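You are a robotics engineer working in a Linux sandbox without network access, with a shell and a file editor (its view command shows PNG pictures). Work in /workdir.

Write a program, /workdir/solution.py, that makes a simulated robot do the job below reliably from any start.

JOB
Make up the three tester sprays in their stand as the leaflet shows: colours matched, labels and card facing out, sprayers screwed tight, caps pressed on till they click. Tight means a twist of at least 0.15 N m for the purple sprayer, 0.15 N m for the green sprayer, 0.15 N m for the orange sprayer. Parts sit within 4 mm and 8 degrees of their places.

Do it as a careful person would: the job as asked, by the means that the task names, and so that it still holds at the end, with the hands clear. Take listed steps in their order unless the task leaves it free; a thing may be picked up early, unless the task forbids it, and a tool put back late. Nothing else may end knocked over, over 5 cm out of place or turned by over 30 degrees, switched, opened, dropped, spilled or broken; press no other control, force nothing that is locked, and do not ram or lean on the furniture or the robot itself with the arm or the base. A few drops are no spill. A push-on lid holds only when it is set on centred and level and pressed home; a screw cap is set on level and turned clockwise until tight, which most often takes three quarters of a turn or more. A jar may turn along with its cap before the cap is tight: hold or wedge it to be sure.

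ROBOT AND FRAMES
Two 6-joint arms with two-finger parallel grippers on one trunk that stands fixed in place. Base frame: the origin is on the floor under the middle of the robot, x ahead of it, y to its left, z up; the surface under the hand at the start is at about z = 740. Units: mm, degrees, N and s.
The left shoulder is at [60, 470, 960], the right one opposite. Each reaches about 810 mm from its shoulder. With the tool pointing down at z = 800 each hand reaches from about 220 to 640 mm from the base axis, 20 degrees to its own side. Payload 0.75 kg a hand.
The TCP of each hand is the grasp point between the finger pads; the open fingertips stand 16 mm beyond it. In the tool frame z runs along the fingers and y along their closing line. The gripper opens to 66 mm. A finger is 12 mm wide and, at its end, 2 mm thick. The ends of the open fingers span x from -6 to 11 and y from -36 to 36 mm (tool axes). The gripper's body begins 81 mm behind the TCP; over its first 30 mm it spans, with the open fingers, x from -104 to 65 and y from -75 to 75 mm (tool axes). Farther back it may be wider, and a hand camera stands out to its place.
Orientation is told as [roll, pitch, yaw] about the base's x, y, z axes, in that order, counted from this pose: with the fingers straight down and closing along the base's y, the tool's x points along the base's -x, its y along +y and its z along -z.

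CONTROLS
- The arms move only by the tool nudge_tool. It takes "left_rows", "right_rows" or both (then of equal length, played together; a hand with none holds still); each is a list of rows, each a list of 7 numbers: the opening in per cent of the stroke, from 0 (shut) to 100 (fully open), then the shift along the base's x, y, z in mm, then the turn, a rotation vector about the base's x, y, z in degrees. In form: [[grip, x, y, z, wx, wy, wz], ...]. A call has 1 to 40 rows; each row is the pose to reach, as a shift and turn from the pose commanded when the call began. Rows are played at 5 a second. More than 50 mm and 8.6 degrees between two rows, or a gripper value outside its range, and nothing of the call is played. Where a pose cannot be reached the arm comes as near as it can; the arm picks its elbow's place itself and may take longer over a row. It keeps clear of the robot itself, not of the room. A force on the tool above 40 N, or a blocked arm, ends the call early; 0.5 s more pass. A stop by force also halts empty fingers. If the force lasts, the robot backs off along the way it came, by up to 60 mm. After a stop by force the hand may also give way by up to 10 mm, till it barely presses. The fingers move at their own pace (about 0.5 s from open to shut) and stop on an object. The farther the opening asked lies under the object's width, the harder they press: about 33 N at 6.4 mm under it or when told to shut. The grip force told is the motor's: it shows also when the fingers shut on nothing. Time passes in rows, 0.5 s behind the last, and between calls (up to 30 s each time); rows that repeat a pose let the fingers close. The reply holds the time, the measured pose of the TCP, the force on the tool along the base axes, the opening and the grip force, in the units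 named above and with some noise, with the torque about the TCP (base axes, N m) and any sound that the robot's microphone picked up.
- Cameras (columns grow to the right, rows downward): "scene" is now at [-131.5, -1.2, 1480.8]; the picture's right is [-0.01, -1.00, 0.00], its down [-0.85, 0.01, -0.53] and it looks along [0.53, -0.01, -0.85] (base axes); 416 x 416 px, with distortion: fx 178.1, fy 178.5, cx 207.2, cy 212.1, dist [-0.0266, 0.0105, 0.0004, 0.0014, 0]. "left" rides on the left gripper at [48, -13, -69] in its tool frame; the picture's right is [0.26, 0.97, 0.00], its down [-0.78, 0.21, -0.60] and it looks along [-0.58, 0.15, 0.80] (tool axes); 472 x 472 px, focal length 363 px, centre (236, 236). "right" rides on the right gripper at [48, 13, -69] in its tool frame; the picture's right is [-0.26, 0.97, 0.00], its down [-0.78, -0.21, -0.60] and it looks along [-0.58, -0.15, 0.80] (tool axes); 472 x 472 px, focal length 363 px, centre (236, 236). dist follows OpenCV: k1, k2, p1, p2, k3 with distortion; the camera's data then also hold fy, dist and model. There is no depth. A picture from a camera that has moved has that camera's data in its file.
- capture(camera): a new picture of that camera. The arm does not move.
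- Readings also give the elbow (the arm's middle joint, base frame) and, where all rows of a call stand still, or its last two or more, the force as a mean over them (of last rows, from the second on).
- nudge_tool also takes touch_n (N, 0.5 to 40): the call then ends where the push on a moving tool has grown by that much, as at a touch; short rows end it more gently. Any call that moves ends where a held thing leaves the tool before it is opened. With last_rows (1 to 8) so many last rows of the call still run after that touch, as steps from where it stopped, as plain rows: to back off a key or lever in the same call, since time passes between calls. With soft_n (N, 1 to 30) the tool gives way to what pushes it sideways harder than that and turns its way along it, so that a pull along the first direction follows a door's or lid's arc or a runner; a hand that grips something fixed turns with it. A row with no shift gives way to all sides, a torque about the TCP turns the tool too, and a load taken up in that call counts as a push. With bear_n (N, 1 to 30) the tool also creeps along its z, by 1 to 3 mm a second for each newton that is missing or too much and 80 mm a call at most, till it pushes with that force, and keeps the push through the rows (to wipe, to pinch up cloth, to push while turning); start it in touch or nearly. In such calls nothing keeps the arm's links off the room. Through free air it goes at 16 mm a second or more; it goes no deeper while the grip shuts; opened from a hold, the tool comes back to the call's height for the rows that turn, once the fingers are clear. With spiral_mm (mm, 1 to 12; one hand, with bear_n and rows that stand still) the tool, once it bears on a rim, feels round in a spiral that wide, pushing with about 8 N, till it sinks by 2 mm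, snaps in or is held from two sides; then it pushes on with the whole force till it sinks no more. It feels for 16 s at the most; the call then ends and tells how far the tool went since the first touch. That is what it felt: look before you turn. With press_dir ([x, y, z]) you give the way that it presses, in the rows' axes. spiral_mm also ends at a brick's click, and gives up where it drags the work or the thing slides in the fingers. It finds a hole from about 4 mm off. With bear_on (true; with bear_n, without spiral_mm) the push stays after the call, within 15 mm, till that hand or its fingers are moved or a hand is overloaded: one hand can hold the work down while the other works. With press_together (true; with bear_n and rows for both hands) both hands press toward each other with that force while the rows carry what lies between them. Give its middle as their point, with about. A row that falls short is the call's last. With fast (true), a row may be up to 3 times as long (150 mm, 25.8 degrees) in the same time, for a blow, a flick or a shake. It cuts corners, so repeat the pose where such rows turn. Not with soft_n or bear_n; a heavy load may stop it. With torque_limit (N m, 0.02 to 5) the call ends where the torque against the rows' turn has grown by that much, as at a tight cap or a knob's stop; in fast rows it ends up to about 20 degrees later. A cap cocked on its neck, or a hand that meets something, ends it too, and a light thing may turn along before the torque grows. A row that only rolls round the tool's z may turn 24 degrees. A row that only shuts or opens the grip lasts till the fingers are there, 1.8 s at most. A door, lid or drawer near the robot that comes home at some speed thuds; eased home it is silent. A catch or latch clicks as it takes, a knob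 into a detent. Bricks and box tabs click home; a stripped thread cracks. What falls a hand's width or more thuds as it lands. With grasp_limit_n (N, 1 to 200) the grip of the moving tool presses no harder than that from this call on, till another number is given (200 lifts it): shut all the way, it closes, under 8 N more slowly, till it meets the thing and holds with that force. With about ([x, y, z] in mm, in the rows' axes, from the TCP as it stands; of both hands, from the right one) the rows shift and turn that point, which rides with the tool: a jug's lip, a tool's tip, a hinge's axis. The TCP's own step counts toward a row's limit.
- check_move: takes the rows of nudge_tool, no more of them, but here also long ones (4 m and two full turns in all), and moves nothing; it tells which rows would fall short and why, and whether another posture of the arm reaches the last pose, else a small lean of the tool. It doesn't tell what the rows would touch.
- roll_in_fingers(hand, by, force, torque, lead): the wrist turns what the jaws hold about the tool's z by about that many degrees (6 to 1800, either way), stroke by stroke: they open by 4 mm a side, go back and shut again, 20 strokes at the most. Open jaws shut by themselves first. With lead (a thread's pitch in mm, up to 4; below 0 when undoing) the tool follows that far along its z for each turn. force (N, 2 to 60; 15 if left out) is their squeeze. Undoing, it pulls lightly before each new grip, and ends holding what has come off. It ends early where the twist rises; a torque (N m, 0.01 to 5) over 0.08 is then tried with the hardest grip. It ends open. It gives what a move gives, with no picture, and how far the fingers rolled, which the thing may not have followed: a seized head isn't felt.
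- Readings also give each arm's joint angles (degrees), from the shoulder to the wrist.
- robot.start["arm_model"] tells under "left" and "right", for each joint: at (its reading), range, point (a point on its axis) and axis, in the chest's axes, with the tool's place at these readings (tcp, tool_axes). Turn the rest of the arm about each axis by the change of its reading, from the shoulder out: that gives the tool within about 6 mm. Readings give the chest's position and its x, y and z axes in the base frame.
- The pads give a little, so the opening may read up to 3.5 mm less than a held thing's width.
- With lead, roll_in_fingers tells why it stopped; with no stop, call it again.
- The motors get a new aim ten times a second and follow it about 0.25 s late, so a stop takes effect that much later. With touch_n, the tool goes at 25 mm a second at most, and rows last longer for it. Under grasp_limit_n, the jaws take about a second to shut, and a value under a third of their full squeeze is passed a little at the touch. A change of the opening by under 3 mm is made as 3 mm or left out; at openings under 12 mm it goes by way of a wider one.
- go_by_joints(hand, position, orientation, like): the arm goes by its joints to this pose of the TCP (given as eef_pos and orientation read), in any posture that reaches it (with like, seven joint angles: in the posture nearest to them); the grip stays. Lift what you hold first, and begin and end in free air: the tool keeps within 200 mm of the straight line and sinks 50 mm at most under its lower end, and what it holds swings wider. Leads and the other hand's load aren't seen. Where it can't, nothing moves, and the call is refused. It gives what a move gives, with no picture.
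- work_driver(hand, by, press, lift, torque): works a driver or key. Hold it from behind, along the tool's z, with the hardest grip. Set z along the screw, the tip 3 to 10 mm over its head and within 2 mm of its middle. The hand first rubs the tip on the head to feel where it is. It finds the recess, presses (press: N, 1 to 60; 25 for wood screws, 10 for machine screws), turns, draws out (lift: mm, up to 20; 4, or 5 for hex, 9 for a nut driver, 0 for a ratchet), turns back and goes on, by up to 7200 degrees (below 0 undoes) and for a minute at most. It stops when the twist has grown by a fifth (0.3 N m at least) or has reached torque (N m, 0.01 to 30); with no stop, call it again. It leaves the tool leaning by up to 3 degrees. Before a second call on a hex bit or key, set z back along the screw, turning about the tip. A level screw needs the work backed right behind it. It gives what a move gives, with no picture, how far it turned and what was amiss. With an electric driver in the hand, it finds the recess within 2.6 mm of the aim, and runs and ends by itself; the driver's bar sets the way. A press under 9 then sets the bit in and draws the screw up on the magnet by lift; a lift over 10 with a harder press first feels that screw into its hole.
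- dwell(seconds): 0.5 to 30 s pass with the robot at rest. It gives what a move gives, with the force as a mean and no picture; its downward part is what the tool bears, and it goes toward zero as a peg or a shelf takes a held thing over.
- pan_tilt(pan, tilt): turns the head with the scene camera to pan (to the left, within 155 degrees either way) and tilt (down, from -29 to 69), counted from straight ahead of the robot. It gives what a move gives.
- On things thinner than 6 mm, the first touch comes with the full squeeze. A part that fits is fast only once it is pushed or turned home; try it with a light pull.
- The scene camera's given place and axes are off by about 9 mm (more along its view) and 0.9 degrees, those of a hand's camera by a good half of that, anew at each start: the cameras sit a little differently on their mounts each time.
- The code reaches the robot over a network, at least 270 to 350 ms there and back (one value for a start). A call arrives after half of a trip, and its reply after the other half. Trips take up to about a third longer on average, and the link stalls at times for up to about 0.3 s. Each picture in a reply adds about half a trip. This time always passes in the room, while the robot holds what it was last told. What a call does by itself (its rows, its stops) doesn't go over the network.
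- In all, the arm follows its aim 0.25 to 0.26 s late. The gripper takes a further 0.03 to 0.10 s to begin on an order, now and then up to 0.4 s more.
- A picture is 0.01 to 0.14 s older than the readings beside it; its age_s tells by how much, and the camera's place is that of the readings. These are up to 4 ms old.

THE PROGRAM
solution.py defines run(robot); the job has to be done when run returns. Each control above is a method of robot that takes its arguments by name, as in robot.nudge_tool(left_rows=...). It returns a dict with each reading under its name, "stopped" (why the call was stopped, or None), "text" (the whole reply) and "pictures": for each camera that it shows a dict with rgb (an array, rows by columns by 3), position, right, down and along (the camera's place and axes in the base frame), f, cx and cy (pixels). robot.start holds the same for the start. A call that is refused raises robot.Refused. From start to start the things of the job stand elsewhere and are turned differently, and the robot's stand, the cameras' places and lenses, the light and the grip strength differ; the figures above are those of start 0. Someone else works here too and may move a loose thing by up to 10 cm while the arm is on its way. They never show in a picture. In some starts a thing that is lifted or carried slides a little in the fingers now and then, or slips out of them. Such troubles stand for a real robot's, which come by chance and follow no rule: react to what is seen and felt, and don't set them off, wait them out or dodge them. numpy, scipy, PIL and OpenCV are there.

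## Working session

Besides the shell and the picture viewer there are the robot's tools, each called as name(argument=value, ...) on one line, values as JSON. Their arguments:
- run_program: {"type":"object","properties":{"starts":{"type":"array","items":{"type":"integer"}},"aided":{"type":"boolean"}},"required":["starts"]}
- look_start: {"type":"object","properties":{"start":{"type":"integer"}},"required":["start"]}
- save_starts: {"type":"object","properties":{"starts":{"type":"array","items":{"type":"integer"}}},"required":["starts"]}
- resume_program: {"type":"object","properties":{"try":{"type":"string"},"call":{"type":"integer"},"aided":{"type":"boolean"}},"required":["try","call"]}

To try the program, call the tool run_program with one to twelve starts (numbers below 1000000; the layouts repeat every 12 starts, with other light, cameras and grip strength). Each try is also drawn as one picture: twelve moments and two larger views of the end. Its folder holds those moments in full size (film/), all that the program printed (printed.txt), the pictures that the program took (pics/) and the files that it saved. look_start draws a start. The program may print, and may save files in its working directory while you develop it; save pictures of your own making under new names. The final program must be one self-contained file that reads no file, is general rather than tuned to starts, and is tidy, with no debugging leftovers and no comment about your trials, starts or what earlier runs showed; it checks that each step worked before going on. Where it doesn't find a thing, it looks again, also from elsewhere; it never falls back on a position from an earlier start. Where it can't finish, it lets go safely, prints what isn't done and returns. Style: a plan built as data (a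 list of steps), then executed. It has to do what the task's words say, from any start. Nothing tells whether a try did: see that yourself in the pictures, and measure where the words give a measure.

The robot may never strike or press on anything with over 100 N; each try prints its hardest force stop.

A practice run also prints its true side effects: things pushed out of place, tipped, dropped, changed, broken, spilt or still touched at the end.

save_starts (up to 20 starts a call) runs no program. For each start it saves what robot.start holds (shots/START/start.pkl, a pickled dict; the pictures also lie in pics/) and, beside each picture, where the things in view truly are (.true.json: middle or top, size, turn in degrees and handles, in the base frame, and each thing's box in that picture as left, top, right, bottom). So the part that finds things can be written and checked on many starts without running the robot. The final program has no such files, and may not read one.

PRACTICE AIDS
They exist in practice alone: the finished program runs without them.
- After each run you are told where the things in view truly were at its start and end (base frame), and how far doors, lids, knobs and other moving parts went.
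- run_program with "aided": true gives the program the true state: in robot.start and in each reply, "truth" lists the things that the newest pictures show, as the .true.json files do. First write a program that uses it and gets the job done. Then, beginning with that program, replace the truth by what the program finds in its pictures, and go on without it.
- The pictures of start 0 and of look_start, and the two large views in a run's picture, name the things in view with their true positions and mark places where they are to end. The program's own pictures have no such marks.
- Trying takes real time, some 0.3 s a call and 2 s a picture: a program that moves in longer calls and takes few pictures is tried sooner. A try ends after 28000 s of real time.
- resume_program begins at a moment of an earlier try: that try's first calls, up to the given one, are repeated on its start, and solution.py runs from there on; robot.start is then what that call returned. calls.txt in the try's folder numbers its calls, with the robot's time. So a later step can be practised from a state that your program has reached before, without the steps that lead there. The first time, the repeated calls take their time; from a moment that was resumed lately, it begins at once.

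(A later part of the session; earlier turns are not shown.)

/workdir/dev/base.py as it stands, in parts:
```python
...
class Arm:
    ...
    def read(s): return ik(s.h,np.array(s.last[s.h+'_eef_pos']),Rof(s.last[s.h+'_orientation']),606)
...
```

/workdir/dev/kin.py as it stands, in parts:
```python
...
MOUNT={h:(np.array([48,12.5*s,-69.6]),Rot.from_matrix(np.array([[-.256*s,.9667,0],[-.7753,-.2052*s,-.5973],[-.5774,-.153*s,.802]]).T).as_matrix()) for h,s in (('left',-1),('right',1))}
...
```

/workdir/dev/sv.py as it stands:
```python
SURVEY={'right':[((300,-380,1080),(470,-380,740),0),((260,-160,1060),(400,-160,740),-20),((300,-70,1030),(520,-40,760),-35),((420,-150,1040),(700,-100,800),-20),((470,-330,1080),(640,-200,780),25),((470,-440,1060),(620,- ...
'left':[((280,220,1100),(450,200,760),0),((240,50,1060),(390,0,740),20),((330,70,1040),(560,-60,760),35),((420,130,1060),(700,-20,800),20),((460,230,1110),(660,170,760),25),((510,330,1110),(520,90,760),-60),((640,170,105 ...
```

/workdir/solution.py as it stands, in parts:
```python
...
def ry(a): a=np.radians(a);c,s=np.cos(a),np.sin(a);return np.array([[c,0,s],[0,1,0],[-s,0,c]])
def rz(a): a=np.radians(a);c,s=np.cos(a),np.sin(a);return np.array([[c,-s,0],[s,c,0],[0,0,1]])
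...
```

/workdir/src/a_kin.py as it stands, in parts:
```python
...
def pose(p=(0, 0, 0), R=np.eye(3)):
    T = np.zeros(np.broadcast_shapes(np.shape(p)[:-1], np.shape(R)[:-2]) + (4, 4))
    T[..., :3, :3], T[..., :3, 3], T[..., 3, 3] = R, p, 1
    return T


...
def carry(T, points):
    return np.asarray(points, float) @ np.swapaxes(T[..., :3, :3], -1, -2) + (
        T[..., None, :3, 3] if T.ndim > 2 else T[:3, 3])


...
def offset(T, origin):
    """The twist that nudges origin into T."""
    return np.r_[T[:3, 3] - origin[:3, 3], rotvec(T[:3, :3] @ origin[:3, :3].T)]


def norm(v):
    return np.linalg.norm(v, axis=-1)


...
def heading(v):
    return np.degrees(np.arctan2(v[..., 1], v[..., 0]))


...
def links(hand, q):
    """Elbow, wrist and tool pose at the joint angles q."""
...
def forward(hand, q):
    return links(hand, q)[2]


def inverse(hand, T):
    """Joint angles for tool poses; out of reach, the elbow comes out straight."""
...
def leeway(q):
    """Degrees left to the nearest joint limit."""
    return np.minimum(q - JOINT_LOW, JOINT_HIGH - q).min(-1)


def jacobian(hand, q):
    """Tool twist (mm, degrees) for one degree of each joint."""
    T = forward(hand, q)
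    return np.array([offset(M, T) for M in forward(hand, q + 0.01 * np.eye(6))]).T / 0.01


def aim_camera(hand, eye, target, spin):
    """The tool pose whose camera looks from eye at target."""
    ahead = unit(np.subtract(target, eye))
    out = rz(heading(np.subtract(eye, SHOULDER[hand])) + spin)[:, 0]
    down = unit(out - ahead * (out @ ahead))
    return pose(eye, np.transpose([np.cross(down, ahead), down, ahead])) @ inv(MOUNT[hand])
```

```bash
cd /workdir && cat > dev/rec.py <<'EOF'

# ---- dev recorder
import pickle,time
class Rec:
    def __init__(s,robot):
        s.robot=robot;s.Refused=robot.Refused;s.start=robot.start;s.log=[('start',{},s.slim(robot.start),0)];s.t0=time.time()
    def slim(s,o):
        o=dict(o)
        if 'pictures' in o: o['pictures']={c:{k:v for k,v in p.items() if k!='rgb'} for c,p in o['pictures'].items()}
        return o
    def __getattr__(s,name):
        def call(**k):
            try: o=getattr(s.robot,name)(**k)
            except s.Refused as e:
                s.log.append((name,k,{'refused':str(e)},time.time()-s.t0));raise
            s.log.append((name,k,s.slim(o),time.time()-s.t0));return o
        return call
    def save(s): pickle.dump(s.log,open('log.pkl','wb'))
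EOF
cat > dev/e3.py <<'EOF'
def rpy(T): return [float(x) for x in Rotation.from_matrix(T[:3,:3]@np.diag([-1,1,-1])).as_euler('xyz',degrees=True)]
def run(robot):
  r=Rec(robot)
  try:
    rng=np.random.default_rng(int(abs(robot.start['left_eef_pos'][0])*10))
    PARK=np.array([0,-20,110,0,90,0.]);aim={};grip={h:100 for h in HANDS}
    for h in HANDS:
        T=forward(h,PARK);r.go_by_joints(hand=h,position=[float(x) for x in T[:3,3]],orientation=rpy(T));aim[h]=PARK.copy()
    def go(goal,hold=0,n=1):
        for h,q in goal.items():
            P=forward(h,np.linspace(aim[h],q,21));o=np.array([offset(a,b) for a,b in zip(P[1:],P)])
            n=max(n,int(max(norm(o[:,:3]).max()*20/46,norm(o[:,3:]).max()*20/8))+1)
        path={h:np.r_[np.linspace(aim[h],q,n+1)[1:],np.tile(q,(hold,1))] for h,q in goal.items()}
        for i in range(0,n+hold,20):
            o=r.nudge_tool(**{h+'_rows':[[grip[h],*map(float,offset(T,forward(h,aim[h])))] for T in forward(h,p[i:i+20])] for h,p in path.items()})
            for h in goal: aim[h]=path[h][i:i+20][-1]
            r.log[-1][2]['aim']=dict(aim)
            if o['stopped']: print(o['stopped'])
    for h in HANDS:
        for eye,t,s in SURVEY[h]:
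            go({h:inverse(h,aim_camera(h,eye,t,s))},1);r.capture(camera=h)
        go({h:np.r_[aim[h][0],PARK[1:]]});go({h:PARK})
    go({'right':inverse('right',aim_camera('right',(480,-500,1000),(480,-520,740),0)),'left':inverse('left',aim_camera('left',(380,150,1020),(450,100,740),0))})
    for g in(100,75,50,30,0,60,100):
        grip={h:g for h in HANDS};go(dict(aim),4)
        for h in HANDS:r.capture(camera=h)
    def rand(h):
        while 1:
            p=np.array([rng.uniform(300,680),-SIDE[h]*rng.uniform(170,450 if h=='right' else 220),rng.uniform(990,1010)])
            az=heading(p-SHOULDER[h])+rng.uniform(-50,50)
            q=inverse(h,pose(p,rz(az)@ry(180-rng.uniform(0,50))@rz(rng.choice([0,0,150,-150]))))
            if leeway(q)>5 and abs(q[3])<80 and q[4]>20:return q
    for i in range(9):
        go({h:rand(h) for h in HANDS})
        for a in(4,3,2,1.5,1,1,.5,.5,0,2):
            go({h:aim[h]+a*rng.normal(size=6)*[.4,1,1,.7,.7,.7] for h in HANDS},hold=rng.choice([0,0,2]),n=rng.choice([1,3]))
  finally: r.save()
EOF
cat src/*.py dev/rec.py dev/sv.py dev/e3.py > solution.py; python3 -c "import solution"
```

```text
(no output)
```

run_program(starts=[12,14,17,21], aided=true)

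```text
start 12: the program ran to its end; ended at 283 s after 171 calls; force stops 0; side effects: none; picture: runs/007_start12/film.png
truly, at the start (base frame, mm): lavender tester bottle middle [491.0, 128.0, 786.0], turned -134.0 degrees; purple scent cartridge middle [634.0, -178.0, 762.0], turned -17.0 degrees; lime tester bottle middle [613.0, 231.0, 786.0], turned 11.0 degrees; green scent cartridge middle [434.0, -248.0, 762.0], turned 145.0 degrees; sandal tester bottle middle [399.0, 222.0, 786.0], turned 84.0 degrees; orange scent cartridge middle [649.0, 50.0, 762.0], turned -148.0 degrees; tester card middle [449.0, -60.0, 772.0], turned -90.0 degrees; purple sprayer middle [381.0, -147.0, 756.0], turned -90.0 degrees; purple spray cap middle [428.0, 46.0, 752.0], turned -85.0 degrees; green sprayer middle [506.0, -419.0, 756.0], turned 109.0 degrees; green spray cap middle [332.0, 37.0, 752.0], turned 60.0 degrees; orange sprayer middle [481.0, -164.0, 756.0], turned -145.0 degrees; orange spray cap middle [311.0, -34.0, 752.0], turned -178.0 degrees; trial floor cleaner bottle middle [465.0, 360.0, 813.0], turned -55.0 degrees; trial bathroom cleaner bottle middle [545.0, 360.0, 813.0], turned 80.0 degrees
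truly, at the end (base frame, mm): lavender tester bottle middle [491.0, 128.0, 786.0], turned -134.0 degrees; purple scent cartridge middle [634.0, -178.0, 762.0], turned -17.0 degrees; lime tester bottle middle [613.0, 231.0, 786.0], turned 11.0 degrees; green scent cartridge middle [434.0, -248.0, 762.0], turned 145.0 degrees; sandal tester bottle middle [399.0, 222.0, 786.0], turned 84.0 degrees; orange scent cartridge middle [649.0, 50.0, 762.0], turned -148.0 degrees; tester card middle [449.0, -60.0, 772.0], turned -90.0 degrees; purple sprayer middle [381.0, -147.0, 756.0], turned -90.0 degrees; purple spray cap middle [428.0, 46.0, 752.0], turned -85.0 degrees; green sprayer middle [506.0, -419.0, 756.0], turned 109.0 degrees; green spray cap middle [332.0, 37.0, 752.0], turned 60.0 degrees; orange sprayer middle [481.0, -164.0, 756.0], turned -145.0 degrees; orange spray cap middle [311.0, -34.0, 752.0], turned -178.0 degrees; trial floor cleaner bottle middle [465.0, 360.0, 813.0], turned -55.0 degrees; trial bathroom cleaner bottle middle [545.0, 360.0, 813.0], turned 80.0 degrees; trial toilet cleaner bottle middle [630.0, 356.0, 815.0], turned -115.0 degrees

start 14: the program ran to its end; ended at 291 s after 171 calls; force stops 0; side effects: none; picture: runs/007_start14/film.png
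truly, at the start (base frame, mm): lavender tester bottle middle [520.0, 157.0, 786.0], turned 71.0 degrees; purple scent cartridge middle [404.0, -147.0, 762.0], turned 154.0 degrees; lime tester bottle middle [604.0, 134.0, 786.0], turned 86.0 degrees; green scent cartridge middle [656.0, -155.0, 762.0], turned 81.0 degrees; sandal tester bottle middle [417.0, 142.0, 786.0], turned 108.0 degrees; orange scent cartridge middle [510.0, -390.0, 762.0], turned -168.0 degrees; tester card middle [449.0, -60.0, 772.0], turned -90.0 degrees; purple sprayer middle [478.0, -201.0, 756.0], turned 148.0 degrees; purple spray cap middle [360.0, -40.0, 752.0], turned 103.0 degrees; green sprayer middle [675.0, -352.0, 756.0], turned -125.0 degrees; green spray cap middle [493.0, 57.0, 752.0], turned 172.0 degrees; orange sprayer middle [360.0, -95.0, 756.0], turned 179.0 degrees; orange spray cap middle [372.0, 45.0, 752.0], turned -164.0 degrees; trial floor cleaner bottle middle [465.0, 360.0, 813.0], turned -55.0 degrees; trial bathroom cleaner bottle middle [545.0, 360.0, 813.0], turned 80.0 degrees
truly, at the end (base frame, mm): lavender tester bottle middle [520.0, 157.0, 786.0], turned 71.0 degrees; purple scent cartridge middle [404.0, -147.0, 762.0], turned 154.0 degrees; lime tester bottle middle [604.0, 134.0, 786.0], turned 86.0 degrees; green scent cartridge middle [656.0, -155.0, 762.0], turned 81.0 degrees; sandal tester bottle middle [417.0, 142.0, 786.0], turned 108.0 degrees; orange scent cartridge middle [510.0, -390.0, 762.0], turned -168.0 degrees; tester card middle [449.0, -60.0, 772.0], turned -90.0 degrees; purple sprayer middle [478.0, -201.0, 756.0], turned 148.0 degrees; purple spray cap middle [360.0, -40.0, 752.0], turned 103.0 degrees; green sprayer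 middle [675.0, -352.0, 756.0], turned -125.0 degrees; green spray cap middle [493.0, 57.0, 752.0], turned 172.0 degrees; orange sprayer middle [360.0, -95.0, 756.0], turned 179.0 degrees; orange spray cap middle [372.0, 45.0, 752.0], turned -164.0 degrees; trial floor cleaner bottle middle [465.0, 360.0, 813.0], turned -55.0 degrees; trial bathroom cleaner bottle middle [545.0, 360.0, 813.0], turned 80.0 degrees; trial toilet cleaner price card middle [452.0, 492.0, 770.0], turned -90.0 degrees

start 17: the program ran to its end; ended at 302 s after 173 calls; force stops 0; side effects: none; picture: runs/007_start17/film.png
truly, at the start (base frame, mm): lavender tester bottle middle [360.0, -48.0, 786.0], turned 97.0 degrees; purple scent cartridge middle [450.0, -151.0, 762.0], turned 91.0 degrees; lime tester bottle middle [683.0, 261.0, 786.0], turned -129.0 degrees; green scent cartridge middle [580.0, -204.0, 749.0], turned 166.0 degrees; sandal tester bottle middle [512.0, 101.0, 786.0], turned -86.0 degrees; orange scent cartridge middle [612.0, 92.0, 762.0], turned -60.0 degrees; tester card middle [449.0, -60.0, 772.0], turned -90.0 degrees; purple sprayer middle [354.0, -219.0, 756.0], turned 32.0 degrees; purple spray cap middle [545.0, 186.0, 752.0], turned 142.0 degrees; green sprayer middle [586.0, -352.0, 793.0], turned 170.0 degrees; green spray cap middle [482.0, 229.0, 752.0], turned 112.0 degrees; orange sprayer middle [381.0, -333.0, 756.0], turned -56.0 degrees; orange spray cap middle [459.0, 128.0, 752.0], turned -179.0 degrees; trial floor cleaner bottle middle [465.0, 360.0, 813.0], turned -55.0 degrees
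truly, at the end (base frame, mm): lavender tester bottle middle [360.0, -48.0, 786.0], turned 97.0 degrees; purple scent cartridge middle [450.0, -151.0, 762.0], turned 91.0 degrees; lime tester bottle middle [683.0, 261.0, 786.0], turned -129.0 degrees; green scent cartridge middle [580.0, -204.0, 749.0], turned 166.0 degrees; sandal tester bottle middle [512.0, 101.0, 786.0], turned -86.0 degrees; orange scent cartridge middle [612.0, 92.0, 762.0], turned -60.0 degrees; tester card middle [449.0, -60.0, 772.0], turned -90.0 degrees; purple sprayer middle [354.0, -219.0, 756.0], turned 32.0 degrees; purple spray cap middle [585.0, 155.0, 752.0], turned 141.0 degrees; green sprayer middle [586.0, -352.0, 793.0], turned 170.0 degrees; green spray cap middle [482.0, 229.0, 752.0], turned 112.0 degrees; orange sprayer middle [381.0, -333.0, 756.0], turned -56.0 degrees; orange spray cap middle [459.0, 128.0, 752.0], turned -179.0 degrees; trial floor cleaner bottle middle [465.0, 360.0, 813.0], turned -55.0 degrees; trial bathroom cleaner bottle middle [545.0, 360.0, 813.0], turned 80.0 degrees; trial toilet cleaner bottle middle [630.0, 356.0, 815.0], turned -115.0 degrees

start 21: the program ran to its end; ended at 301 s after 170 calls; force stops 0; side effects: none; picture: runs/007_start21/film.png
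truly, at the start (base frame, mm): lavender tester bottle middle [321.0, 213.0, 786.0], turned 33.0 degrees; purple scent cartridge middle [526.0, -186.0, 749.0], turned 96.0 degrees; lime tester bottle middle [624.0, 130.0, 786.0], turned 51.0 degrees; green scent cartridge middle [489.0, -122.0, 762.0], turned -174.0 degrees; sandal tester bottle middle [347.0, 45.0, 786.0], turned 126.0 degrees; orange scent cartridge middle [401.0, -280.0, 762.0], turned 113.0 degrees; tester card middle [449.0, -60.0, 772.0], turned -90.0 degrees; purple sprayer middle [642.0, -176.0, 756.0], turned -68.0 degrees; purple spray cap middle [518.0, 187.0, 752.0], turned -179.0 degrees; green sprayer middle [408.0, -145.0, 756.0], turned 67.0 degrees; green spray cap middle [511.0, 132.0, 752.0], turned -11.0 degrees; orange sprayer middle [677.0, -332.0, 756.0], turned -147.0 degrees; orange spray cap middle [448.0, 52.0, 752.0], turned -131.0 degrees; trial floor cleaner bottle middle [465.0, 360.0, 813.0], turned -55.0 degrees
truly, at the end (base frame, mm): lavender tester bottle middle [321.0, 213.0, 786.0], turned 33.0 degrees; purple scent cartridge middle [526.0, -186.0, 749.0], turned 96.0 degrees; lime tester bottle middle [624.0, 130.0, 786.0], turned 51.0 degrees; green scent cartridge middle [489.0, -122.0, 762.0], turned -174.0 degrees; sandal tester bottle middle [347.0, 45.0, 786.0], turned 126.0 degrees; orange scent cartridge middle [401.0, -280.0, 762.0], turned 113.0 degrees; tester card middle [449.0, -60.0, 772.0], turned -90.0 degrees; purple sprayer middle [642.0, -176.0, 756.0], turned -68.0 degrees; purple spray cap middle [518.0, 187.0, 752.0], turned -179.0 degrees; green sprayer middle [408.0, -145.0, 756.0], turned 67.0 degrees; green spray cap middle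 [511.0, 132.0, 752.0], turned -11.0 degrees; orange spray cap middle [448.0, 52.0, 752.0], turned -131.0 degrees; trial floor cleaner bottle middle [465.0, 360.0, 813.0], turned -55.0 degrees; trial bathroom cleaner bottle middle [545.0, 360.0, 813.0], turned 80.0 degrees; trial toilet cleaner bottle middle [630.0, 356.0, 815.0], turned -115.0 degrees; trial toilet cleaner price card middle [452.0, 492.0, 770.0], turned -90.0 degrees
```

```bash
cd /workdir
cat > dev/fr.py <<'EOF'
exec(open('/workdir/dev/ld.py').read())
def readq(o,h): return inverse(h,pose(o[h+'_eef_pos'],Rotation.from_euler('xyz',o[h+'_orientation'],degrees=True).as_matrix()@np.diag([-1,1,-1])))
def grav(h,q):
    # torque arms (m) about each joint of unit weights at elbow, wrist, along the hand, and off the hand's axis
    def pts(q):
        e,w,T=links(h,q);return np.array([e[2],w[2],T[2,3],carry(T,[-100,0,0])[2]-T[2,3]])
    return np.array([(pts(q+.01*d)-pts(q))/np.radians(.01)/1000 for d in np.eye(6)])
D={}
for s in(12,14,17,21):
    L=pickle.load(open(f'/workdir/runs/007_start{s}/log.pkl','rb'))
    for h in HANDS:
        rows=[];prev=None
        for n,k,o,t in L:
            if n!='nudge_tool':continue
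            q=readq(o,h)
            if prev is not None and h+'_rows' in k: rows.append((o['aim'][h],q,q-prev,o['aim'][h]-pa))
            prev=q;pa=o['aim'][h]
        D[s,h]=np.array(rows)
if __name__=='__main__':
  for j in range(6):
    print('joint',j)
    for (s,h),d in D.items():
        aim,q,dq,da=d.transpose(1,0,2);G=np.array([grav(h,x)[j] for x in q])
        ok=(abs(dq[:,j])>.4)&(np.sign(dq[:,j])==np.sign(da[:,j]));sg=np.sign(dq[:,j])
        cols=[G[:,i] for i in ([],[0,1,2],[1,2],[2,3],[2,3],[3])[j]]
        A=np.c_[np.ones(len(q)),sg,*cols][ok];y=(aim-q)[ok,j];x=np.linalg.lstsq(A,y,rcond=None)[0];r=y-A@x
        big=abs(dq[ok,j])>6
        print(s,h,ok.sum(),x,'rms %.3f'%r.std(),'big %.3f small %.3f'%((r*sg[ok])[big].mean(),(r*sg[ok])[~big].mean()))
EOF
python3 dev/fr.py
```

```text
joint 0
12 left 44 [-0.    0.26] rms 0.142 big -0.118 small 0.044
12 right 43 [-0.    0.27] rms 0.130 big -0.018 small 0.010
14 left 52 [0.01 0.23] rms 0.127 big -0.070 small 0.023
14 right 50 [-0.04  0.31] rms 0.136 big -0.046 small 0.022
17 left 41 [-0.03  0.28] rms 0.181 big -0.074 small 0.031
17 right 56 [-0.07  0.29] rms 0.165 big -0.098 small 0.039
21 left 48 [-0.02  0.31] rms 0.140 big -0.043 small 0.016
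21 right 49 [0.02 0.24] rms 0.175 big -0.010 small 0.004
joint 1
12 left 59 [-0.28  0.61  1.71  0.13  0.96] rms 0.177 big 0.049 small -0.018
12 right 66 [-1.8   0.67  8.05 -5.18  0.57] rms 0.161 big 0.004 small -0.001
14 left 61 [-0.41  0.71  3.36 -1.45  1.52] rms 0.176 big 0.027 small -0.007
14 right 64 [-1.1   0.6   4.54 -3.35  1.47] rms 0.167 big 0.049 small -0.019
17 left 67 [ 1.64  0.57 -5.22  7.44  0.35] rms 0.223 big 0.117 small -0.034
17 right 66 [ 0.79  0.55 -2.36  3.6   1.09] rms 0.229 big 0.079 small -0.023
21 left 61 [ 1.09  0.63 -2.67  3.62  1.86] rms 0.175 big 0.082 small -0.034
21 right 63 [-0.01  0.57  2.59  0.35  0.98] rms 0.233 big 0.088 small -0.035
joint 2
12 left 68 [-0.34  0.52  1.04 -0.19] rms 0.217 big 0.105 small -0.032
12 right 66 [-0.86  0.49 -1.27  0.22] rms 0.194 big 0.101 small -0.041
14 left 70 [-0.23  0.51  2.52 -0.95] rms 0.254 big 0.127 small -0.041
14 right 75 [ 2.41  0.37 11.33 -0.83] rms 0.258 big 0.053 small -0.018
17 left 71 [-0.86  0.49 -1.79  0.65] rms 0.331 big -0.026 small 0.008
17 right 72 [ 0.51  0.44  4.19 -0.47] rms 0.310 big -0.019 small 0.007
21 left 64 [-2.8   0.43 -7.73  0.02] rms 0.347 big 0.107 small -0.036
21 right 69 [-0.71  0.52  0.55 -0.82] rms 0.266 big 0.062 small -0.017
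joint 3
12 left 68 [-0.03  0.07  3.88  0.32] rms 0.208 big 0.053 small -0.019
12 right 73 [-0.02  0.11  3.53 -0.14] rms 0.245 big 0.082 small -0.029
14 left 68 [0.01 0.13 1.94 0.18] rms 0.225 big 0.069 small -0.029
14 right 72 [0.02 0.16 2.45 0.05] rms 0.164 big 0.029 small -0.011
17 left 65 [0.02 0.11 2.57 0.09] rms 0.192 big 0.011 small -0.004
17 right 74 [ 0.12  0.12  3.06 -0.02] rms 0.244 big 0.018 small -0.007
21 left 67 [-0.08  0.13  3.35  0.4 ] rms 0.251 big 0.055 small -0.022
21 right 74 [-0.03  0.12  3.3   1.04] rms 0.203 big 0.021 small -0.008
joint 4
12 left 66 [-0.07  0.13  1.2  -1.15] rms 0.207 big 0.080 small -0.026
12 right 75 [-0.02  0.11  1.67 -1.24] rms 0.196 big -0.021 small 0.007
14 left 69 [0.06 0.11 2.58 0.71] rms 0.214 big 0.133 small -0.043
14 right 81 [ 0.04  0.08  2.   -0.75] rms 0.205 big 0.078 small -0.022
17 left 76 [-0.02  0.04  2.53 -0.01] rms 0.251 big -0.059 small 0.018
17 right 75 [-0.08  0.09  1.94 -1.08] rms 0.245 big -0.016 small 0.005
21 left 73 [0.1  0.06 2.53 1.18] rms 0.201 big -0.028 small 0.008
21 right 72 [0.04 0.11 3.04 0.18] rms 0.229 big 0.110 small -0.029
joint 5
12 left 64 [ 0.06  0.3  -2.78] rms 0.261 big 0.097 small -0.054
12 right 71 [-0.04  0.24 -1.95] rms 0.235 big 0.109 small -0.063
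14 left 54 [0.02 0.37 1.9 ] rms 0.219 big 0.079 small -0.059
14 right 69 [-0.06  0.26  1.53] rms 0.199 big 0.064 small -0.041
17 left 71 [-0.03  0.28 -2.16] rms 0.245 big 0.063 small -0.039
17 right 77 [-0.14  0.23  1.73] rms 0.328 big 0.141 small -0.080
21 left 65 [-0.02  0.4   2.64] rms 0.282 big 0.060 small -0.027
21 right 68 [-0.04  0.34  0.05] rms 0.262 big 0.008 small -0.005
```

```bash
cd /workdir && cat > t.py <<'EOF'
__name__='x'
exec(open('/workdir/dev/fr.py').read())
s=12
L=pickle.load(open(f'/workdir/runs/007_start{s}/log.pkl','rb'))
h='right';prev=None
for i,(n,k,o,t) in enumerate(L):
    if n!='nudge_tool':continue
    q=readq(o,h)
    if prev is not None and h+'_rows' in k and (39<i<112):
        r=np.array(k[h+'_rows']);hold=int((abs(r[:,1:]-r[-1,1:]).sum(1)<1e-9).sum()-1)
        print(i,len(r),hold,'da',(o['aim'][h]-pa).round(1),'dq',(q-prev).round(2),'e',o['aim'][h]-q)
    prev=q;pa=o['aim'][h]
print(L[100][2]['text'])
EOF
python3 t.py
```

```text
41 7 1 da [ -6.1 -37.   67.2  30.2 -11.4 -44.6] dq [ -5.42 -35.92  65.91  30.07 -11.17 -44.36] e [-0.38 -1.52 -0.22  0.33  0.01  0.08]
43 18 0 da [  0.  -31.5   0.2 -61.7  38.8 -78.2] dq [ -0.23 -32.23   0.25 -61.24  38.5  -77.55] e [-0.15 -0.74 -0.25 -0.11  0.3  -0.58]
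44 3 0 da [-22.   0.   0.   0.   0.   0.] dq [-21.63  -0.05   0.03  -0.2    0.52  -0.23] e [-0.55 -0.69 -0.28  0.09 -0.22 -0.35]
45 11 0 da [ -3.5  62.2 -49.3  -3.4  23.5 -13.1] dq [ -3.7   61.75 -48.28  -3.16  22.87 -12.94] e [-0.29 -0.29 -1.25 -0.18  0.45 -0.5 ]
46 5 4 da [0. 0. 0. 0. 0. 0.] dq [-0.04  0.14 -0.28 -0.03  0.14 -0.05] e [-0.26 -0.43 -0.98 -0.15  0.32 -0.45]
49 5 4 da [0. 0. 0. 0. 0. 0.] dq [-0.02  0.01 -0.07 -0.01  0.05 -0.02] e [-0.24 -0.45 -0.91 -0.14  0.26 -0.42]
52 5 4 da [0. 0. 0. 0. 0. 0.] dq [-0.01  0.07 -0.06 -0.01 -0.   -0.01] e [-0.23 -0.52 -0.85 -0.13  0.27 -0.42]
55 5 4 da [0. 0. 0. 0. 0. 0.] dq [-0.01  0.07 -0.11 -0.03  0.14 -0.02] e [-0.21 -0.59 -0.73 -0.1   0.13 -0.4 ]
58 5 4 da [0. 0. 0. 0. 0. 0.] dq [-0.03  0.14 -0.2  -0.02  0.06 -0.03] e [-0.18 -0.73 -0.53 -0.08  0.07 -0.36]
61 5 4 da [0. 0. 0. 0. 0. 0.] dq [-0.    0.07 -0.12 -0.03  0.15 -0.01] e [-0.18 -0.79 -0.42 -0.05 -0.08 -0.36]
64 5 4 da [0. 0. 0. 0. 0. 0.] dq [-0.05  0.04 -0.02  0.02 -0.43  0.01] e [-0.13 -0.84 -0.4  -0.07  0.36 -0.37]
67 18 0 da [ 24.  -60.2  65.   25.6 -70.8 123.9] dq [ 23.36 -59.91  64.47  25.37 -69.96 123.01] e [ 0.47 -1.13  0.12  0.16 -0.45  0.55]
68 5 2 da [-0.6  6.2  0.9 -1.1  1.9 -2.9] dq [ 0.11  5.19  1.07 -0.95  1.39 -2.04] e [-0.28 -0.1  -0.05  0.04  0.01 -0.33]
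69 3 2 da [ 0.   2.5 -1.8 -0.6 -0.8  1.4] dq [-0.12  2.59 -0.9  -0.01 -0.28  0.15] e [-0.11 -0.2  -0.97 -0.56 -0.47  0.94]
70 1 0 da [ 0.5  1.3 -2.1  1.8  0.1 -1.7] dq [ 0.06  1.39 -2.14  0.71 -0.16 -0.37] e [ 0.3  -0.29 -0.97  0.54 -0.16 -0.38]
71 1 0 da [-0.1 -0.6 -1.3  0.9 -1.3 -0.4] dq [-0.01  0.04 -1.35  0.99 -1.05 -0.57] e [ 0.23 -0.88 -0.95  0.44 -0.39 -0.16]
72 1 0 da [-0.3 -0.8  0.1 -1.5  0.3  0.2] dq [ 0.02 -0.34 -0.14 -1.06  0.13 -0.13] e [-0.11 -1.33 -0.71 -0.04 -0.27  0.12]
73 1 0 da [ 0.3  2.2 -0.3  1.3  0.7  1.1] dq [-0.02  1.15 -0.03  0.85  0.25  1.  ] e [ 0.2  -0.26 -1.02  0.4   0.18  0.19]
74 3 0 da [ 0.2 -0.8 -0.1  0.4  0.4 -0.2] dq [ 0.04  0.01 -0.14  0.44  0.75  0.15] e [ 0.35 -1.03 -0.96  0.34 -0.2  -0.17]
75 3 0 da [-0.1 -0.1 -0.3 -0.2 -0.7 -0.2] dq [-0.01 -0.06 -0.37 -0.18 -0.47 -0.08] e [ 0.28 -1.02 -0.85  0.29 -0.42 -0.25]
76 3 2 da [0. 0. 0. 0. 0. 0.] dq [ 0.03 -0.02 -0.05 -0.04 -0.01 -0.01] e [ 0.25 -1.01 -0.79  0.33 -0.41 -0.25]
77 3 2 da [-0.8 -1.2 -0.8  0.2  2.  -1. ] dq [-0.16 -1.31 -0.5   0.3   1.49 -0.72] e [-0.4  -0.95 -1.08  0.27  0.05 -0.5 ]
78 17 0 da [ 13.7   8.7  -7.2 -39.1 -18.4 -85.1] dq [ 13.01   7.99  -7.05 -38.69 -18.11 -85.21] e [ 0.3  -0.21 -1.25 -0.15 -0.19 -0.4 ]
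79 3 0 da [-0.4  0.2  3.9 -3.8  1.1 -0.1] dq [-0.01  0.16  3.   -4.14  0.68 -0.  ] e [-0.09 -0.2  -0.34  0.24  0.24 -0.49]
80 1 0 da [-0.7  1.3 -1.9 -1.4  0.1 -6.5] dq [-0.5   1.22 -0.82 -0.89  0.29 -6.45] e [-0.27 -0.1  -1.42 -0.26  0.07 -0.49]
81 3 2 da [-0.4 -1.5 -2.   0.6 -0.5  2.4] dq [-0.3  -0.46 -2.09  0.59 -0.32  1.82] e [-0.35 -1.08 -1.3  -0.23 -0.12  0.06]
82 1 0 da [-0.4  1.5  1.6  1.7  0.7 -0.3] dq [-0.37  0.46  0.74  1.48  0.5  -0.1 ] e [-0.35 -0.08 -0.4   0.03  0.05 -0.19]
83 3 2 da [-0.4 -0.2 -0.1 -1.4  0.8 -0.5] dq [-0.31  0.01  0.1  -1.26  0.99 -0.41] e [-0.4  -0.26 -0.6  -0.08 -0.1  -0.31]
84 3 0 da [ 0.7 -0.   0.3 -0.5 -1.1  0.8] dq [-0.01  0.03  0.09 -0.08 -1.09 -0.  ] e [ 0.28 -0.31 -0.38 -0.5  -0.13  0.52]
85 3 0 da [ 0.1  0.  -0.4  0.6 -0.2 -0.2] dq [ 0.19  0.04 -0.05  0.03  0.1   0.52] e [ 0.22 -0.31 -0.73  0.06 -0.44 -0.16]
86 1 0 da [-0.3  0.6 -0.5  0.5 -0.6 -0.1] dq [ 0.01  0.46 -0.07  0.15 -0.74 -0.02] e [-0.09 -0.21 -1.15  0.39 -0.35 -0.26]
87 3 2 da [0. 0. 0. 0. 0. 0.] dq [ 0.    0.04 -0.11  0.04  0.07 -0.05] e [-0.09 -0.25 -1.04  0.34 -0.42 -0.21]
88 5 2 da [ 0.1 -0.8  0.  -0.2 -1.9  0.9] dq [-0.02  0.06 -0.34  0.24 -1.53  0.54] e [ 0.01 -1.06 -0.68 -0.11 -0.82  0.12]
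89 20 0 da [-12.6  10.9 -24.7  16.5  44.4 120.6] dq [-12.2   10.23 -24.46  16.02  43.67 120.29] e [-0.44 -0.37 -0.95  0.36 -0.07  0.38]
90 3 0 da [-1.9  1.6 -3.7  2.5  6.7 18.1] dq [-1.97  1.62 -3.73  2.63  6.73 18.02] e [-0.37 -0.36 -0.93  0.21 -0.13  0.44]
91 4 2 da [ 0.4  3.6  9.6  3.2 -5.1  0.5] dq [-0.04  3.64  8.63  3.22 -5.13  0.67] e [ 0.11 -0.42  0.05  0.19 -0.12  0.22]
92 3 0 da [ 0.7 -1.1 -0.9 -1.6  1.5  3.6] dq [ 0.44 -0.01 -0.25 -1.23  1.57  3.51] e [ 0.36 -1.47 -0.65 -0.18 -0.21  0.33]
93 1 0 da [-1.  -0.9 -2.4  0.7 -1.4 -1. ] dq [-0.13 -0.66 -2.18  0.31 -1.39 -0.31] e [-0.52 -1.73 -0.87  0.24 -0.21 -0.35]
94 1 0 da [ 0.3  0.9  0.3  0.6 -1.3 -0.4] dq [-0.05  0.01 -0.18  0.6  -1.43 -0.19] e [-0.21 -0.83 -0.4   0.23 -0.08 -0.6 ]
95 3 0 da [-0.7 -1.4 -1.5 -0.  -0.3  0.2] dq [-0.38 -0.42 -1.04  0.03 -0.11 -0.17] e [-0.5  -1.78 -0.81  0.18 -0.26 -0.21]
96 5 2 da [ 0.1 -0.8 -0.1  0.   1.4 -1. ] dq [-0.14 -1.04 -0.13  0.05  1.09 -0.52] e [-0.24 -1.57 -0.82  0.17  0.08 -0.73]
97 3 2 da [ 0.   0.4 -0.2  0.  -0.7 -0.9] dq [-0.   -0.04 -0.2   0.16 -0.21 -1.45] e [-0.24 -1.17 -0.82  0.03 -0.41 -0.15]
98 1 0 da [ 0.1 -0.1 -0.7  0.1  0.4 -0.2] dq [-0.03 -0.03 -0.52  0.14 -0.04 -0.16] e [-0.1  -1.19 -1.    0.03  0.01 -0.21]
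99 1 0 da [0. 0. 0. 0. 0. 0.] dq [ 0.01  0.01 -0.06 -0.    0.05  0.01] e [-0.11 -1.21 -0.94  0.03 -0.04 -0.22]
100 3 0 da [-0.8  3.2  1.8 -0.2 -0.4  1.8] dq [-0.58  2.35  0.75 -0.16 -0.3   1.21] e [-0.33 -0.35  0.09  0.03 -0.17  0.38]
101 20 0 da [ -2.7  -2.9   3.1   2.2 -19.7  -9.4] dq [ -2.63  -1.54   3.19   1.98 -19.22  -8.69] e [-0.44 -1.73  0.06  0.24 -0.62 -0.38]
102 20 0 da [ -2.7  -2.9   3.1   2.2 -19.7  -9.4] dq [ -2.86  -2.97   3.31   2.34 -19.9   -9.72] e [-0.31 -1.68 -0.1   0.1  -0.39 -0.11]
103 1 0 da [-0.1 -0.1  0.2  0.1 -1.  -0.5] dq [-0.13 -0.06  0.06  0.48 -0.93 -0.72] e [-0.32 -1.77 -0.01 -0.27 -0.44  0.14]
104 5 2 da [ 1.2 -2.9  0.7  1.6 -4.5  5.1] dq [ 0.58 -2.98  0.77  1.79 -4.34  4.88] e [ 0.34 -1.64 -0.04 -0.5  -0.58  0.34]
105 2 0 da [-1.2  4.3 -0.3  1.2  1.1  1.4] dq [-0.61  2.96  0.04  0.63  0.73  1.41] e [-0.26 -0.33 -0.35  0.11 -0.16  0.29]
106 1 0 da [-0.3 -3.4 -0.6 -3.9  1.4 -2. ] dq [-0.45 -2.09  0.06 -3.12  1.28 -1.86] e [-0.14 -1.64 -1.03 -0.66 -0.05  0.17]
107 3 0 da [-0.9  0.8 -0.8  0.2  1.7  0.6] dq [-0.68 -0.08 -0.49 -0.7   1.5   0.54] e [-0.37 -0.75 -1.35  0.2   0.18  0.22]
108 1 0 da [ 0.3  2.5 -1.7  0.1  0.7 -0.3] dq [-0.01  2.01 -1.77  0.57  0.76 -0.17] e [-0.05 -0.31 -1.24 -0.25  0.14  0.13]
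109 3 0 da [ 0.2  0.5  0.1  0.3 -0.7  0.6] dq [ 0.04  0.54 -0.34  0.26  0.04  0.69] e [ 0.11 -0.32 -0.84 -0.17 -0.57  0.05]
110 1 0 da [ 0.1 -0.4  0.1 -0.4  0.1 -0.3] dq [-0.04 -0.04  0.06 -0.43 -0.27 -0.14] e [ 0.24 -0.69 -0.79 -0.16 -0.22 -0.16]
111 5 2 da [ 0.1 -0.   0.2  0.1 -0.2 -0.1] dq [ 0.06  0.02 -0.07 -0.27  0.06 -0.1 ] e [ 0.33 -0.72 -0.56  0.17 -0.47 -0.15]
clock: 161.7
left_eef_pos: [373.9, 224.3, 982.6]
left_orientation: [26.2, 28.2, 163.8]
left_ft_force: [0.1, -1.1, -0.7]
left_ft_torque: [0.02, 0.0, 0.04]
left_finger_gap: 66.0
left_grasp_force: 0.0
left_joint angles: [28.2, -7.7, 0.0, 122.3, 34.0, 37.8, 163.1]
left_elbow: [77.1, 460.9, 1265.2]
right_eef_pos: [474.5, -338.7, 933.5]
right_orientation: [-1.7, 1.6, -143.4]
right_ft_force: [-0.3, 0.5, 0.6]
right_ft_torque: [0.0, -0.04, 0.04]
right_finger_gap: 66.0
right_grasp_force: 0.0
right_joint angles: [16.6, 17.5, 0.0, 91.0, 2.3, 70.5, 159.2]
right_elbow: [201.0, -427.9, 1228.0]
left joints allow a turn about the tool's z of: [340.0, -10.0]
right joints allow a turn about the tool's z of: [10.0, -330.0]
chest position: [-0.1, -0.0, 960.0]
chest axes: [[1.0, 0.0, 0.0], [0.0, 1.0, 0.0], [0.0, 0.0, 1.0]]
head pan, tilt: [0.6, 62.0]
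```

```bash
cd /workdir && cat > t.py <<'EOF'
__name__='x'
exec(open('/workdir/dev/fr.py').read())
from scipy.optimize import least_squares
d=np.concatenate(list(D.values()));hs=np.concatenate([[k[1]]*len(v) for k,v in D.items()]);ids=np.concatenate([[i]*len(v) for i,v in enumerate(D.values())])
aim,q,dq,da=d.transpose(1,0,2);G=np.array([grav(h,x) for h,x in zip(hs,q)]);J=np.array([jacobian(h,x) for h,x in zip(hs,q)])
def model(x):
    sag=np.zeros_like(q)
    sag[:,1]=G[:,1,:3]@x[0:3];sag[:,2]=G[:,2,1:3]@x[3:5];sag[:,3]=G[:,3,2]*x[5];sag[:,4]=G[:,4,2]*x[6]
    b=x[7:13]+abs(sag)*np.r_[0,x[13],x[14],0,0,0]
    return sag,b
def res(x):
    sag,b=model(x);return np.clip(q-dq,aim-sag-b,aim-sag+b)-q
x=least_squares(lambda x:res(x).ravel(),np.r_[1,1,1,1,1,3,2,.3,.6,.5,.1,.1,.3,0,0],loss='soft_l1',f_scale=.2).x
print(x);r=res(x);print(r.std(0));c=np.einsum('nij,nj->ni',J,r);print('cart',c.std(0))
small=abs(da).max(1)<5
print('small',c[small].std(0),'big',c[~small].std(0), 'zero',c[abs(da).max(1)==0].std(0))
print(np.corrcoef(r.T))
for i in range(8): print(list(D)[i],c[ids==i].mean(0),c[ids==i].std(0),(r*np.sign(dq))[ids==i].mean(0))
allm=(abs(dq)>.25).all(1);print('all moving',allm.sum(),c[allm].std(0),r[allm].std(0));print(np.corrcoef(r[allm].T))
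print('lag',[np.corrcoef(c[1:,k],c[:-1,k])[0,1].round(2) for k in range(6)])
EOF
python3 t.py
```

```text
[1.01 1.22 0.74 1.96 0.01 2.48 1.96 0.3  0.13 0.28 0.15 0.13 0.33 0.52 0.37]
[0.11 0.14 0.23 0.21 0.21 0.24]
cart [0.76 0.81 1.01 0.16 0.17 0.17]
small [0.6  0.67 0.98 0.16 0.17 0.16] big [1.08 1.09 1.08 0.17 0.18 0.21] zero [0.39 0.37 0.57 0.1  0.12 0.11]
[[ 1.    0.05 -0.08 -0.3   0.05  0.34]
 [ 0.05  1.   -0.65 -0.02  0.36 -0.02]
 [-0.08 -0.65  1.    0.05 -0.65 -0.03]
 [-0.3  -0.02  0.05  1.   -0.07 -0.59]
 [ 0.05  0.36 -0.65 -0.07  1.    0.01]
 [ 0.34 -0.02 -0.03 -0.59  0.01  1.  ]]
(12, 'left') [-0.03 -0.02  0.3  -0.01 -0.04 -0.02] [0.71 0.69 0.9  0.16 0.17 0.18] [-0.03 -0.02 -0.01 -0.05 -0.02 -0.04]
(12, 'right') [ 0.01 -0.   -0.03  0.01 -0.    0.02] [0.6  0.75 0.74 0.18 0.15 0.18] [-0.02  0.   -0.03 -0.02 -0.03 -0.06]
(14, 'left') [ 0.01 -0.09  0.18 -0.    0.    0.  ] [0.77 0.79 0.82 0.16 0.18 0.16] [-0.04 -0.01 -0.01 -0.03 -0.03 -0.01]
(14, 'right') [-0.   -0.12 -0.11 -0.01  0.03  0.01] [0.64 0.76 1.31 0.16 0.18 0.17] [-0.   -0.04 -0.07 -0.01 -0.05 -0.07]
(17, 'left') [ 0.05 -0.15 -0.06  0.01 -0.02 -0.  ] [0.94 0.81 1.14 0.16 0.18 0.17] [-0.01 -0.04 -0.04 -0.04 -0.08 -0.05]
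(17, 'right') [ 0.07 -0.16 -0.32  0.    0.01  0.04] [0.86 0.93 1.07 0.18 0.16 0.17] [-0.03 -0.   -0.01 -0.05 -0.05 -0.08]
(21, 'left') [-0.27 -0.01  0.06  0.01  0.05  0.01] [0.7  0.85 0.95 0.17 0.16 0.17] [ 0.   -0.04 -0.07 -0.03 -0.09  0.01]
(21, 'right') [ 0.08  0.16 -0.12 -0.    0.01  0.  ] [0.76 0.81 0.88 0.13 0.18 0.16] [-0.03 -0.03 -0.   -0.02 -0.02 -0.02]
all moving 256 [0.99 0.99 1.06 0.17 0.17 0.18] [0.16 0.17 0.29 0.21 0.24 0.26]
[[ 1.    0.04 -0.14 -0.4   0.1   0.44]
 [ 0.04  1.   -0.75  0.01  0.47 -0.08]
 [-0.14 -0.75  1.    0.07 -0.71  0.01]
 [-0.4   0.01  0.07  1.   -0.03 -0.66]
 [ 0.1   0.47 -0.71 -0.03  1.    0.01]
 [ 0.44 -0.08  0.01 -0.66  0.01  1.  ]]
lag [np.float64(0.1), np.float64(0.28), np.float64(0.12), np.float64(0.03), np.float64(0.05), np.float64(0.03)]
```

```bash
cd /workdir && cat > t.py <<'EOF'
__name__='x'
exec(open('/workdir/dev/fr.py').read())
for s in (12,17):
  L=pickle.load(open(f'/workdir/runs/007_start{s}/log.pkl','rb'))
  h='right';T0=None
  for i,(n,k,o,t) in enumerate(L):
    if not 26<i<68: continue
    if n=='nudge_tool':
        T=forward(h,readq(o,h));T0=T0 if T0 is not None and i>46 else T
        if i>44:print(i,'nudge',o['clock'],offset(T,T0),o['right_finger_gap'],k.get('right_rows',[[0]])[0][0],o['right_grasp_force'])
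    elif k['camera']==h:
        p=o['pictures'][h];C=pose(p['position'],Rotation.from_matrix(np.transpose([p['right'],p['down'],p['along']])).as_matrix())
        print(i,'   cam in tool',offset(inv(T)@C,MOUNT[h]),p.get('age_s'))
print(L[47][2])
EOF
python3 t.py
```

```text
Traceback (most recent call last):
  File "/workdir/t.py", line 13, in <module>
    print(i,'   cam in tool',offset(inv(T)@C,MOUNT[h]),p.get('age_s'))
                                        ^
NameError: name 'T' is not defined. Did you mean: 't'?
```

```bash
cd /workdir && sed -i 's/26<i<68/27<i<68/; s/h=.right.;T0=None/h="right";T0=None;T=np.eye(4)/' t.py && python3 t.py
```

```text
29    cam in tool [-0.45  0.01  0.07 -0.07  0.08  0.12] 0.028
31    cam in tool [-0.3   0.33 -0.22 -0.33  0.03 -0.08] 0.026
33    cam in tool [-0.43  0.14 -0.07 -0.18  0.01  0.09] 0.034
35    cam in tool [-0.55 -0.62 -0.1   0.09 -0.22  0.06] 0.034
37    cam in tool [ 0.29 -0.24  0.15 -0.02 -0.04  0.17] 0.027
40    cam in tool [0.32 0.56 0.17 0.01 0.07 0.12] 0.026
42    cam in tool [ 0.25  0.37  0.   -0.02  0.17  0.13] 0.048
45 nudge 84.8 [0. 0. 0. 0. 0. 0.] 66.0 100 0.1
46 nudge 86.6 [0. 0. 0. 0. 0. 0.] 66.0 100 0.0
48    cam in tool [-0.47  0.13 -0.26 -0.18  0.09  0.04] 0.04
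49 nudge 89.7 [ 0.1 -0.2  0.2 -0.   0.   0. ] 50.0 75 0.1
51    cam in tool [-0.55  0.12 -0.32 -0.19  0.12  0.05] 0.046
52 nudge 92.8 [ 0.3 -0.3 -0.1 -0.  -0.   0. ] 33.0 50 0.1
54    cam in tool [-0.59  0.01 -0.24 -0.19  0.13  0.06] 0.025
55 nudge 95.8 [ 0.3  -0.5  -0.   -0.02  0.1   0.  ] 20.0 30 0.1
57    cam in tool [-0.44  0.1  -0.38 -0.22  0.08  0.05] 0.055
58 nudge 98.9 [ 0.8  -0.8  -0.3  -0.02  0.1   0.  ] 0.0 0 20.3
60    cam in tool [-0.08  0.26 -0.22 -0.24  0.13  0.06] 0.04
61 nudge 102.0 [ 0.8  -0.9  -0.1  -0.04  0.2   0.  ] 40.0 60 0.2
63    cam in tool [-0.21  0.31 -0.32 -0.24  0.06  0.08] 0.026
64 nudge 105.0 [ 2.   -1.3  -1.3  -0.04 -0.21 -0.04] 66.0 100 0.0
66    cam in tool [-0.04  0.44 -0.4  -0.18  0.07  0.04] 0.039
67 nudge 110.5 [-102.3   202.3    93.5     1.84  -15.96 -115.21] 66.0 100 0.1
29    cam in tool [-0.41  0.17  0.01 -0.06  0.02 -0.03] 0.049
31    cam in tool [-0.11  0.58 -0.11  0.03  0.06  0.01] 0.054
33    cam in tool [ 0.03  0.43 -0.05 -0.04  0.04 -0.  ] 0.042
35    cam in tool [-0.16  0.38 -0.19  0.01  0.01 -0.02] 0.045
37    cam in tool [-0.97  0.24 -0.08 -0.    0.04 -0.01] 0.041
40    cam in tool [-0.27 -0.26 -0.15 -0.05  0.11  0.05] 0.043
42    cam in tool [ 0.03 -0.31 -0.27 -0.03  0.09  0.01] 0.027
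45 nudge 85.7 [0. 0. 0. 0. 0. 0.] 65.9 100 0.0
46 nudge 87.5 [0. 0. 0. 0. 0. 0.] 65.9 100 0.0
48    cam in tool [ 0.37  0.08  0.01 -0.05  0.04  0.04] 0.043
49 nudge 90.5 [ 0.4  -0.4   0.1  -0.12  0.18 -0.04] 50.0 75 0.1
51    cam in tool [ 0.42  0.11 -0.1  -0.04 -0.04 -0.01] 0.04
52 nudge 93.6 [ 0.7  -0.7   0.4  -0.2   0.16  0.02] 32.9 50 0.2
54    cam in tool [ 0.51  0.01  0.08 -0.09  0.    0.03] 0.03
55 nudge 96.6 [ 1.8  -0.9  -0.5  -0.21 -0.15 -0.02] 20.0 30 0.1
57    cam in tool [ 0.59  0.2   0.17 -0.05 -0.   -0.02] 0.027
58 nudge 99.8 [ 1.7  -1.   -0.6  -0.21 -0.15 -0.02] 0.0 0 21.2
60    cam in tool [ 0.57  0.19  0.03 -0.06  0.02 -0.01] 0.034
61 nudge 102.8 [ 1.7  -1.1  -0.7  -0.21 -0.15 -0.02] 40.0 60 0.1
63    cam in tool [ 0.57  0.19  0.03 -0.06  0.04 -0.  ] 0.054
64 nudge 106.0 [ 1.7  -1.2  -0.7  -0.21 -0.15 -0.02] 65.9 100 0.0
66    cam in tool [ 0.57  0.19  0.03 -0.06  0.06  0.  ] 0.048
67 nudge 110.5 [-145.2   281.5    81.7    27.92  -31.66   72.77] 65.9 100 0.0
{'stopped': None, 'text': 'taken', 'taken': '', 'truth': [{'name': 'lavender tester bottle', 'centre': [360.0, -48.0, 786.0], 'size': [41.0, 41.0, 92.0], 'yaw': 97.0, 'tilt': 0, 'foot_top_z': [740.0, 832.0]}, {'name': 'purple scent cartridge', 'centre': [450.0, -151.0, 762.0], 'size': [22.0, 21.0, 44.0], 'yaw': 91.0, 'tilt': 0, 'foot_top_z': [740.0, 784.0]}, {'name': 'green scent cartridge', 'centre': [580.0, -204.0, 749.0], 'size': [22.0, 21.0, 44.0], 'yaw': 166.0, 'tilt': 85, 'foot_top_z': [733.0, 766.0]}, {'name': 'sandal tester bottle', 'centre': [512.0, 101.0, 786.0], 'size': [41.0, 41.0, 92.0], 'yaw': -86.0, 'tilt': 0, 'foot_top_z': [740.0, 832.0]}, {'name': 'orange scent cartridge', 'centre': [612.0, 92.0, 762.0], 'size': [22.0, 21.0, 44.0], 'yaw': -60.0, 'tilt': 0, 'foot_top_z': [740.0, 784.0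]}, {'name': 'tester card', 'centre': [449.0, -60.0, 772.0], 'size': [100.0, 1.0, 55.0], 'yaw': -90.0, 'tilt': 2, 'foot_top_z': [745.0, 800.0]}, {'name': 'purple sprayer', 'centre': [354.0, -219.0, 756.0], 'size': [31.0, 31.0, 101.0], 'yaw': 32.0, 'tilt': 90, 'foot_top_z': [740.0, 771.0]}, {'name': 'purple spray cap', 'centre': [545.0, 186.0, 752.0], 'size': [26.0, 26.0, 25.0], 'yaw': 142.0, 'tilt': 0, 'foot_top_z': [740.0, 765.0]}, {'name': 'green sprayer', 'centre': [586.0, -352.0, 793.0], 'size': [31.0, 31.0, 101.0], 'yaw': 170.0, 'tilt': 4, 'foot_top_z': [741.0, 845.0]}, {'name': 'green spray cap', 'centre': [482.0, 229.0, 752.0], 'size': [26.0, 26.0, 25.0], 'yaw': 112.0, 'tilt': 0, 'foot_top_z': [740.0, 765.0]}, {'name': 'orange sprayer', 'centre': [381.0, -333.0, 756.0], 'size': [31.0, 31.0, 101.0], 'yaw': -56.0, 'tilt': 90, 'foot_top_z': [740.0, 771.0]}, {'name': 'orange spray cap', 'centre': [459.0, 128.0, 752.0], 'size': [26.0, 26.0, 25.0], 'yaw': -179.0, 'tilt': 0, 'foot_top_z': [740.0, 765.0]}, {'name': 'trial floor cleaner bottle', 'centre': [465.0, 360.0, 813.0], 'size': [56.0, 34.0, 146.0], 'yaw': -55.0, 'tilt': 0, 'foot_top_z': [740.0, 886.0]}, {'name': 'trial bathroom cleaner bottle', 'centre': [545.0, 360.0, 813.0], 'size': [49.0, 35.0, 146.0], 'yaw': 80.0, 'tilt': 0, 'foot_top_z': [740.0, 886.0]}, {'name': 'trial toilet cleaner bottle', 'centre': [630.0, 356.0, 815.0], 'size': [64.0, 36.0, 150.0], 'yaw': -115.0, 'tilt': 0, 'foot_top_z': [740.0, 890.0]}, {'name': 'trial toilet cleaner price card', 'centre': [452.0, 492.0, 770.0], 'size': [78.0, 1.0, 51.0], 'yaw': -90.0, 'tilt': 2, 'foot_top_z': [745.0, 796.0]}], 'pictures': {'left': {'position': array([ 379.3,  149.7, 1012. ]), 'right': array([0.7 , 0.71, 0.05]), 'down': array([ 0.67, -0.69,  0.27]), 'along':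 array([ 0.22, -0.15, -0.96]), 'f': 363.1, 'cx': 236.0, 'cy': 236.0, 'age_s': 0.03}}}
```

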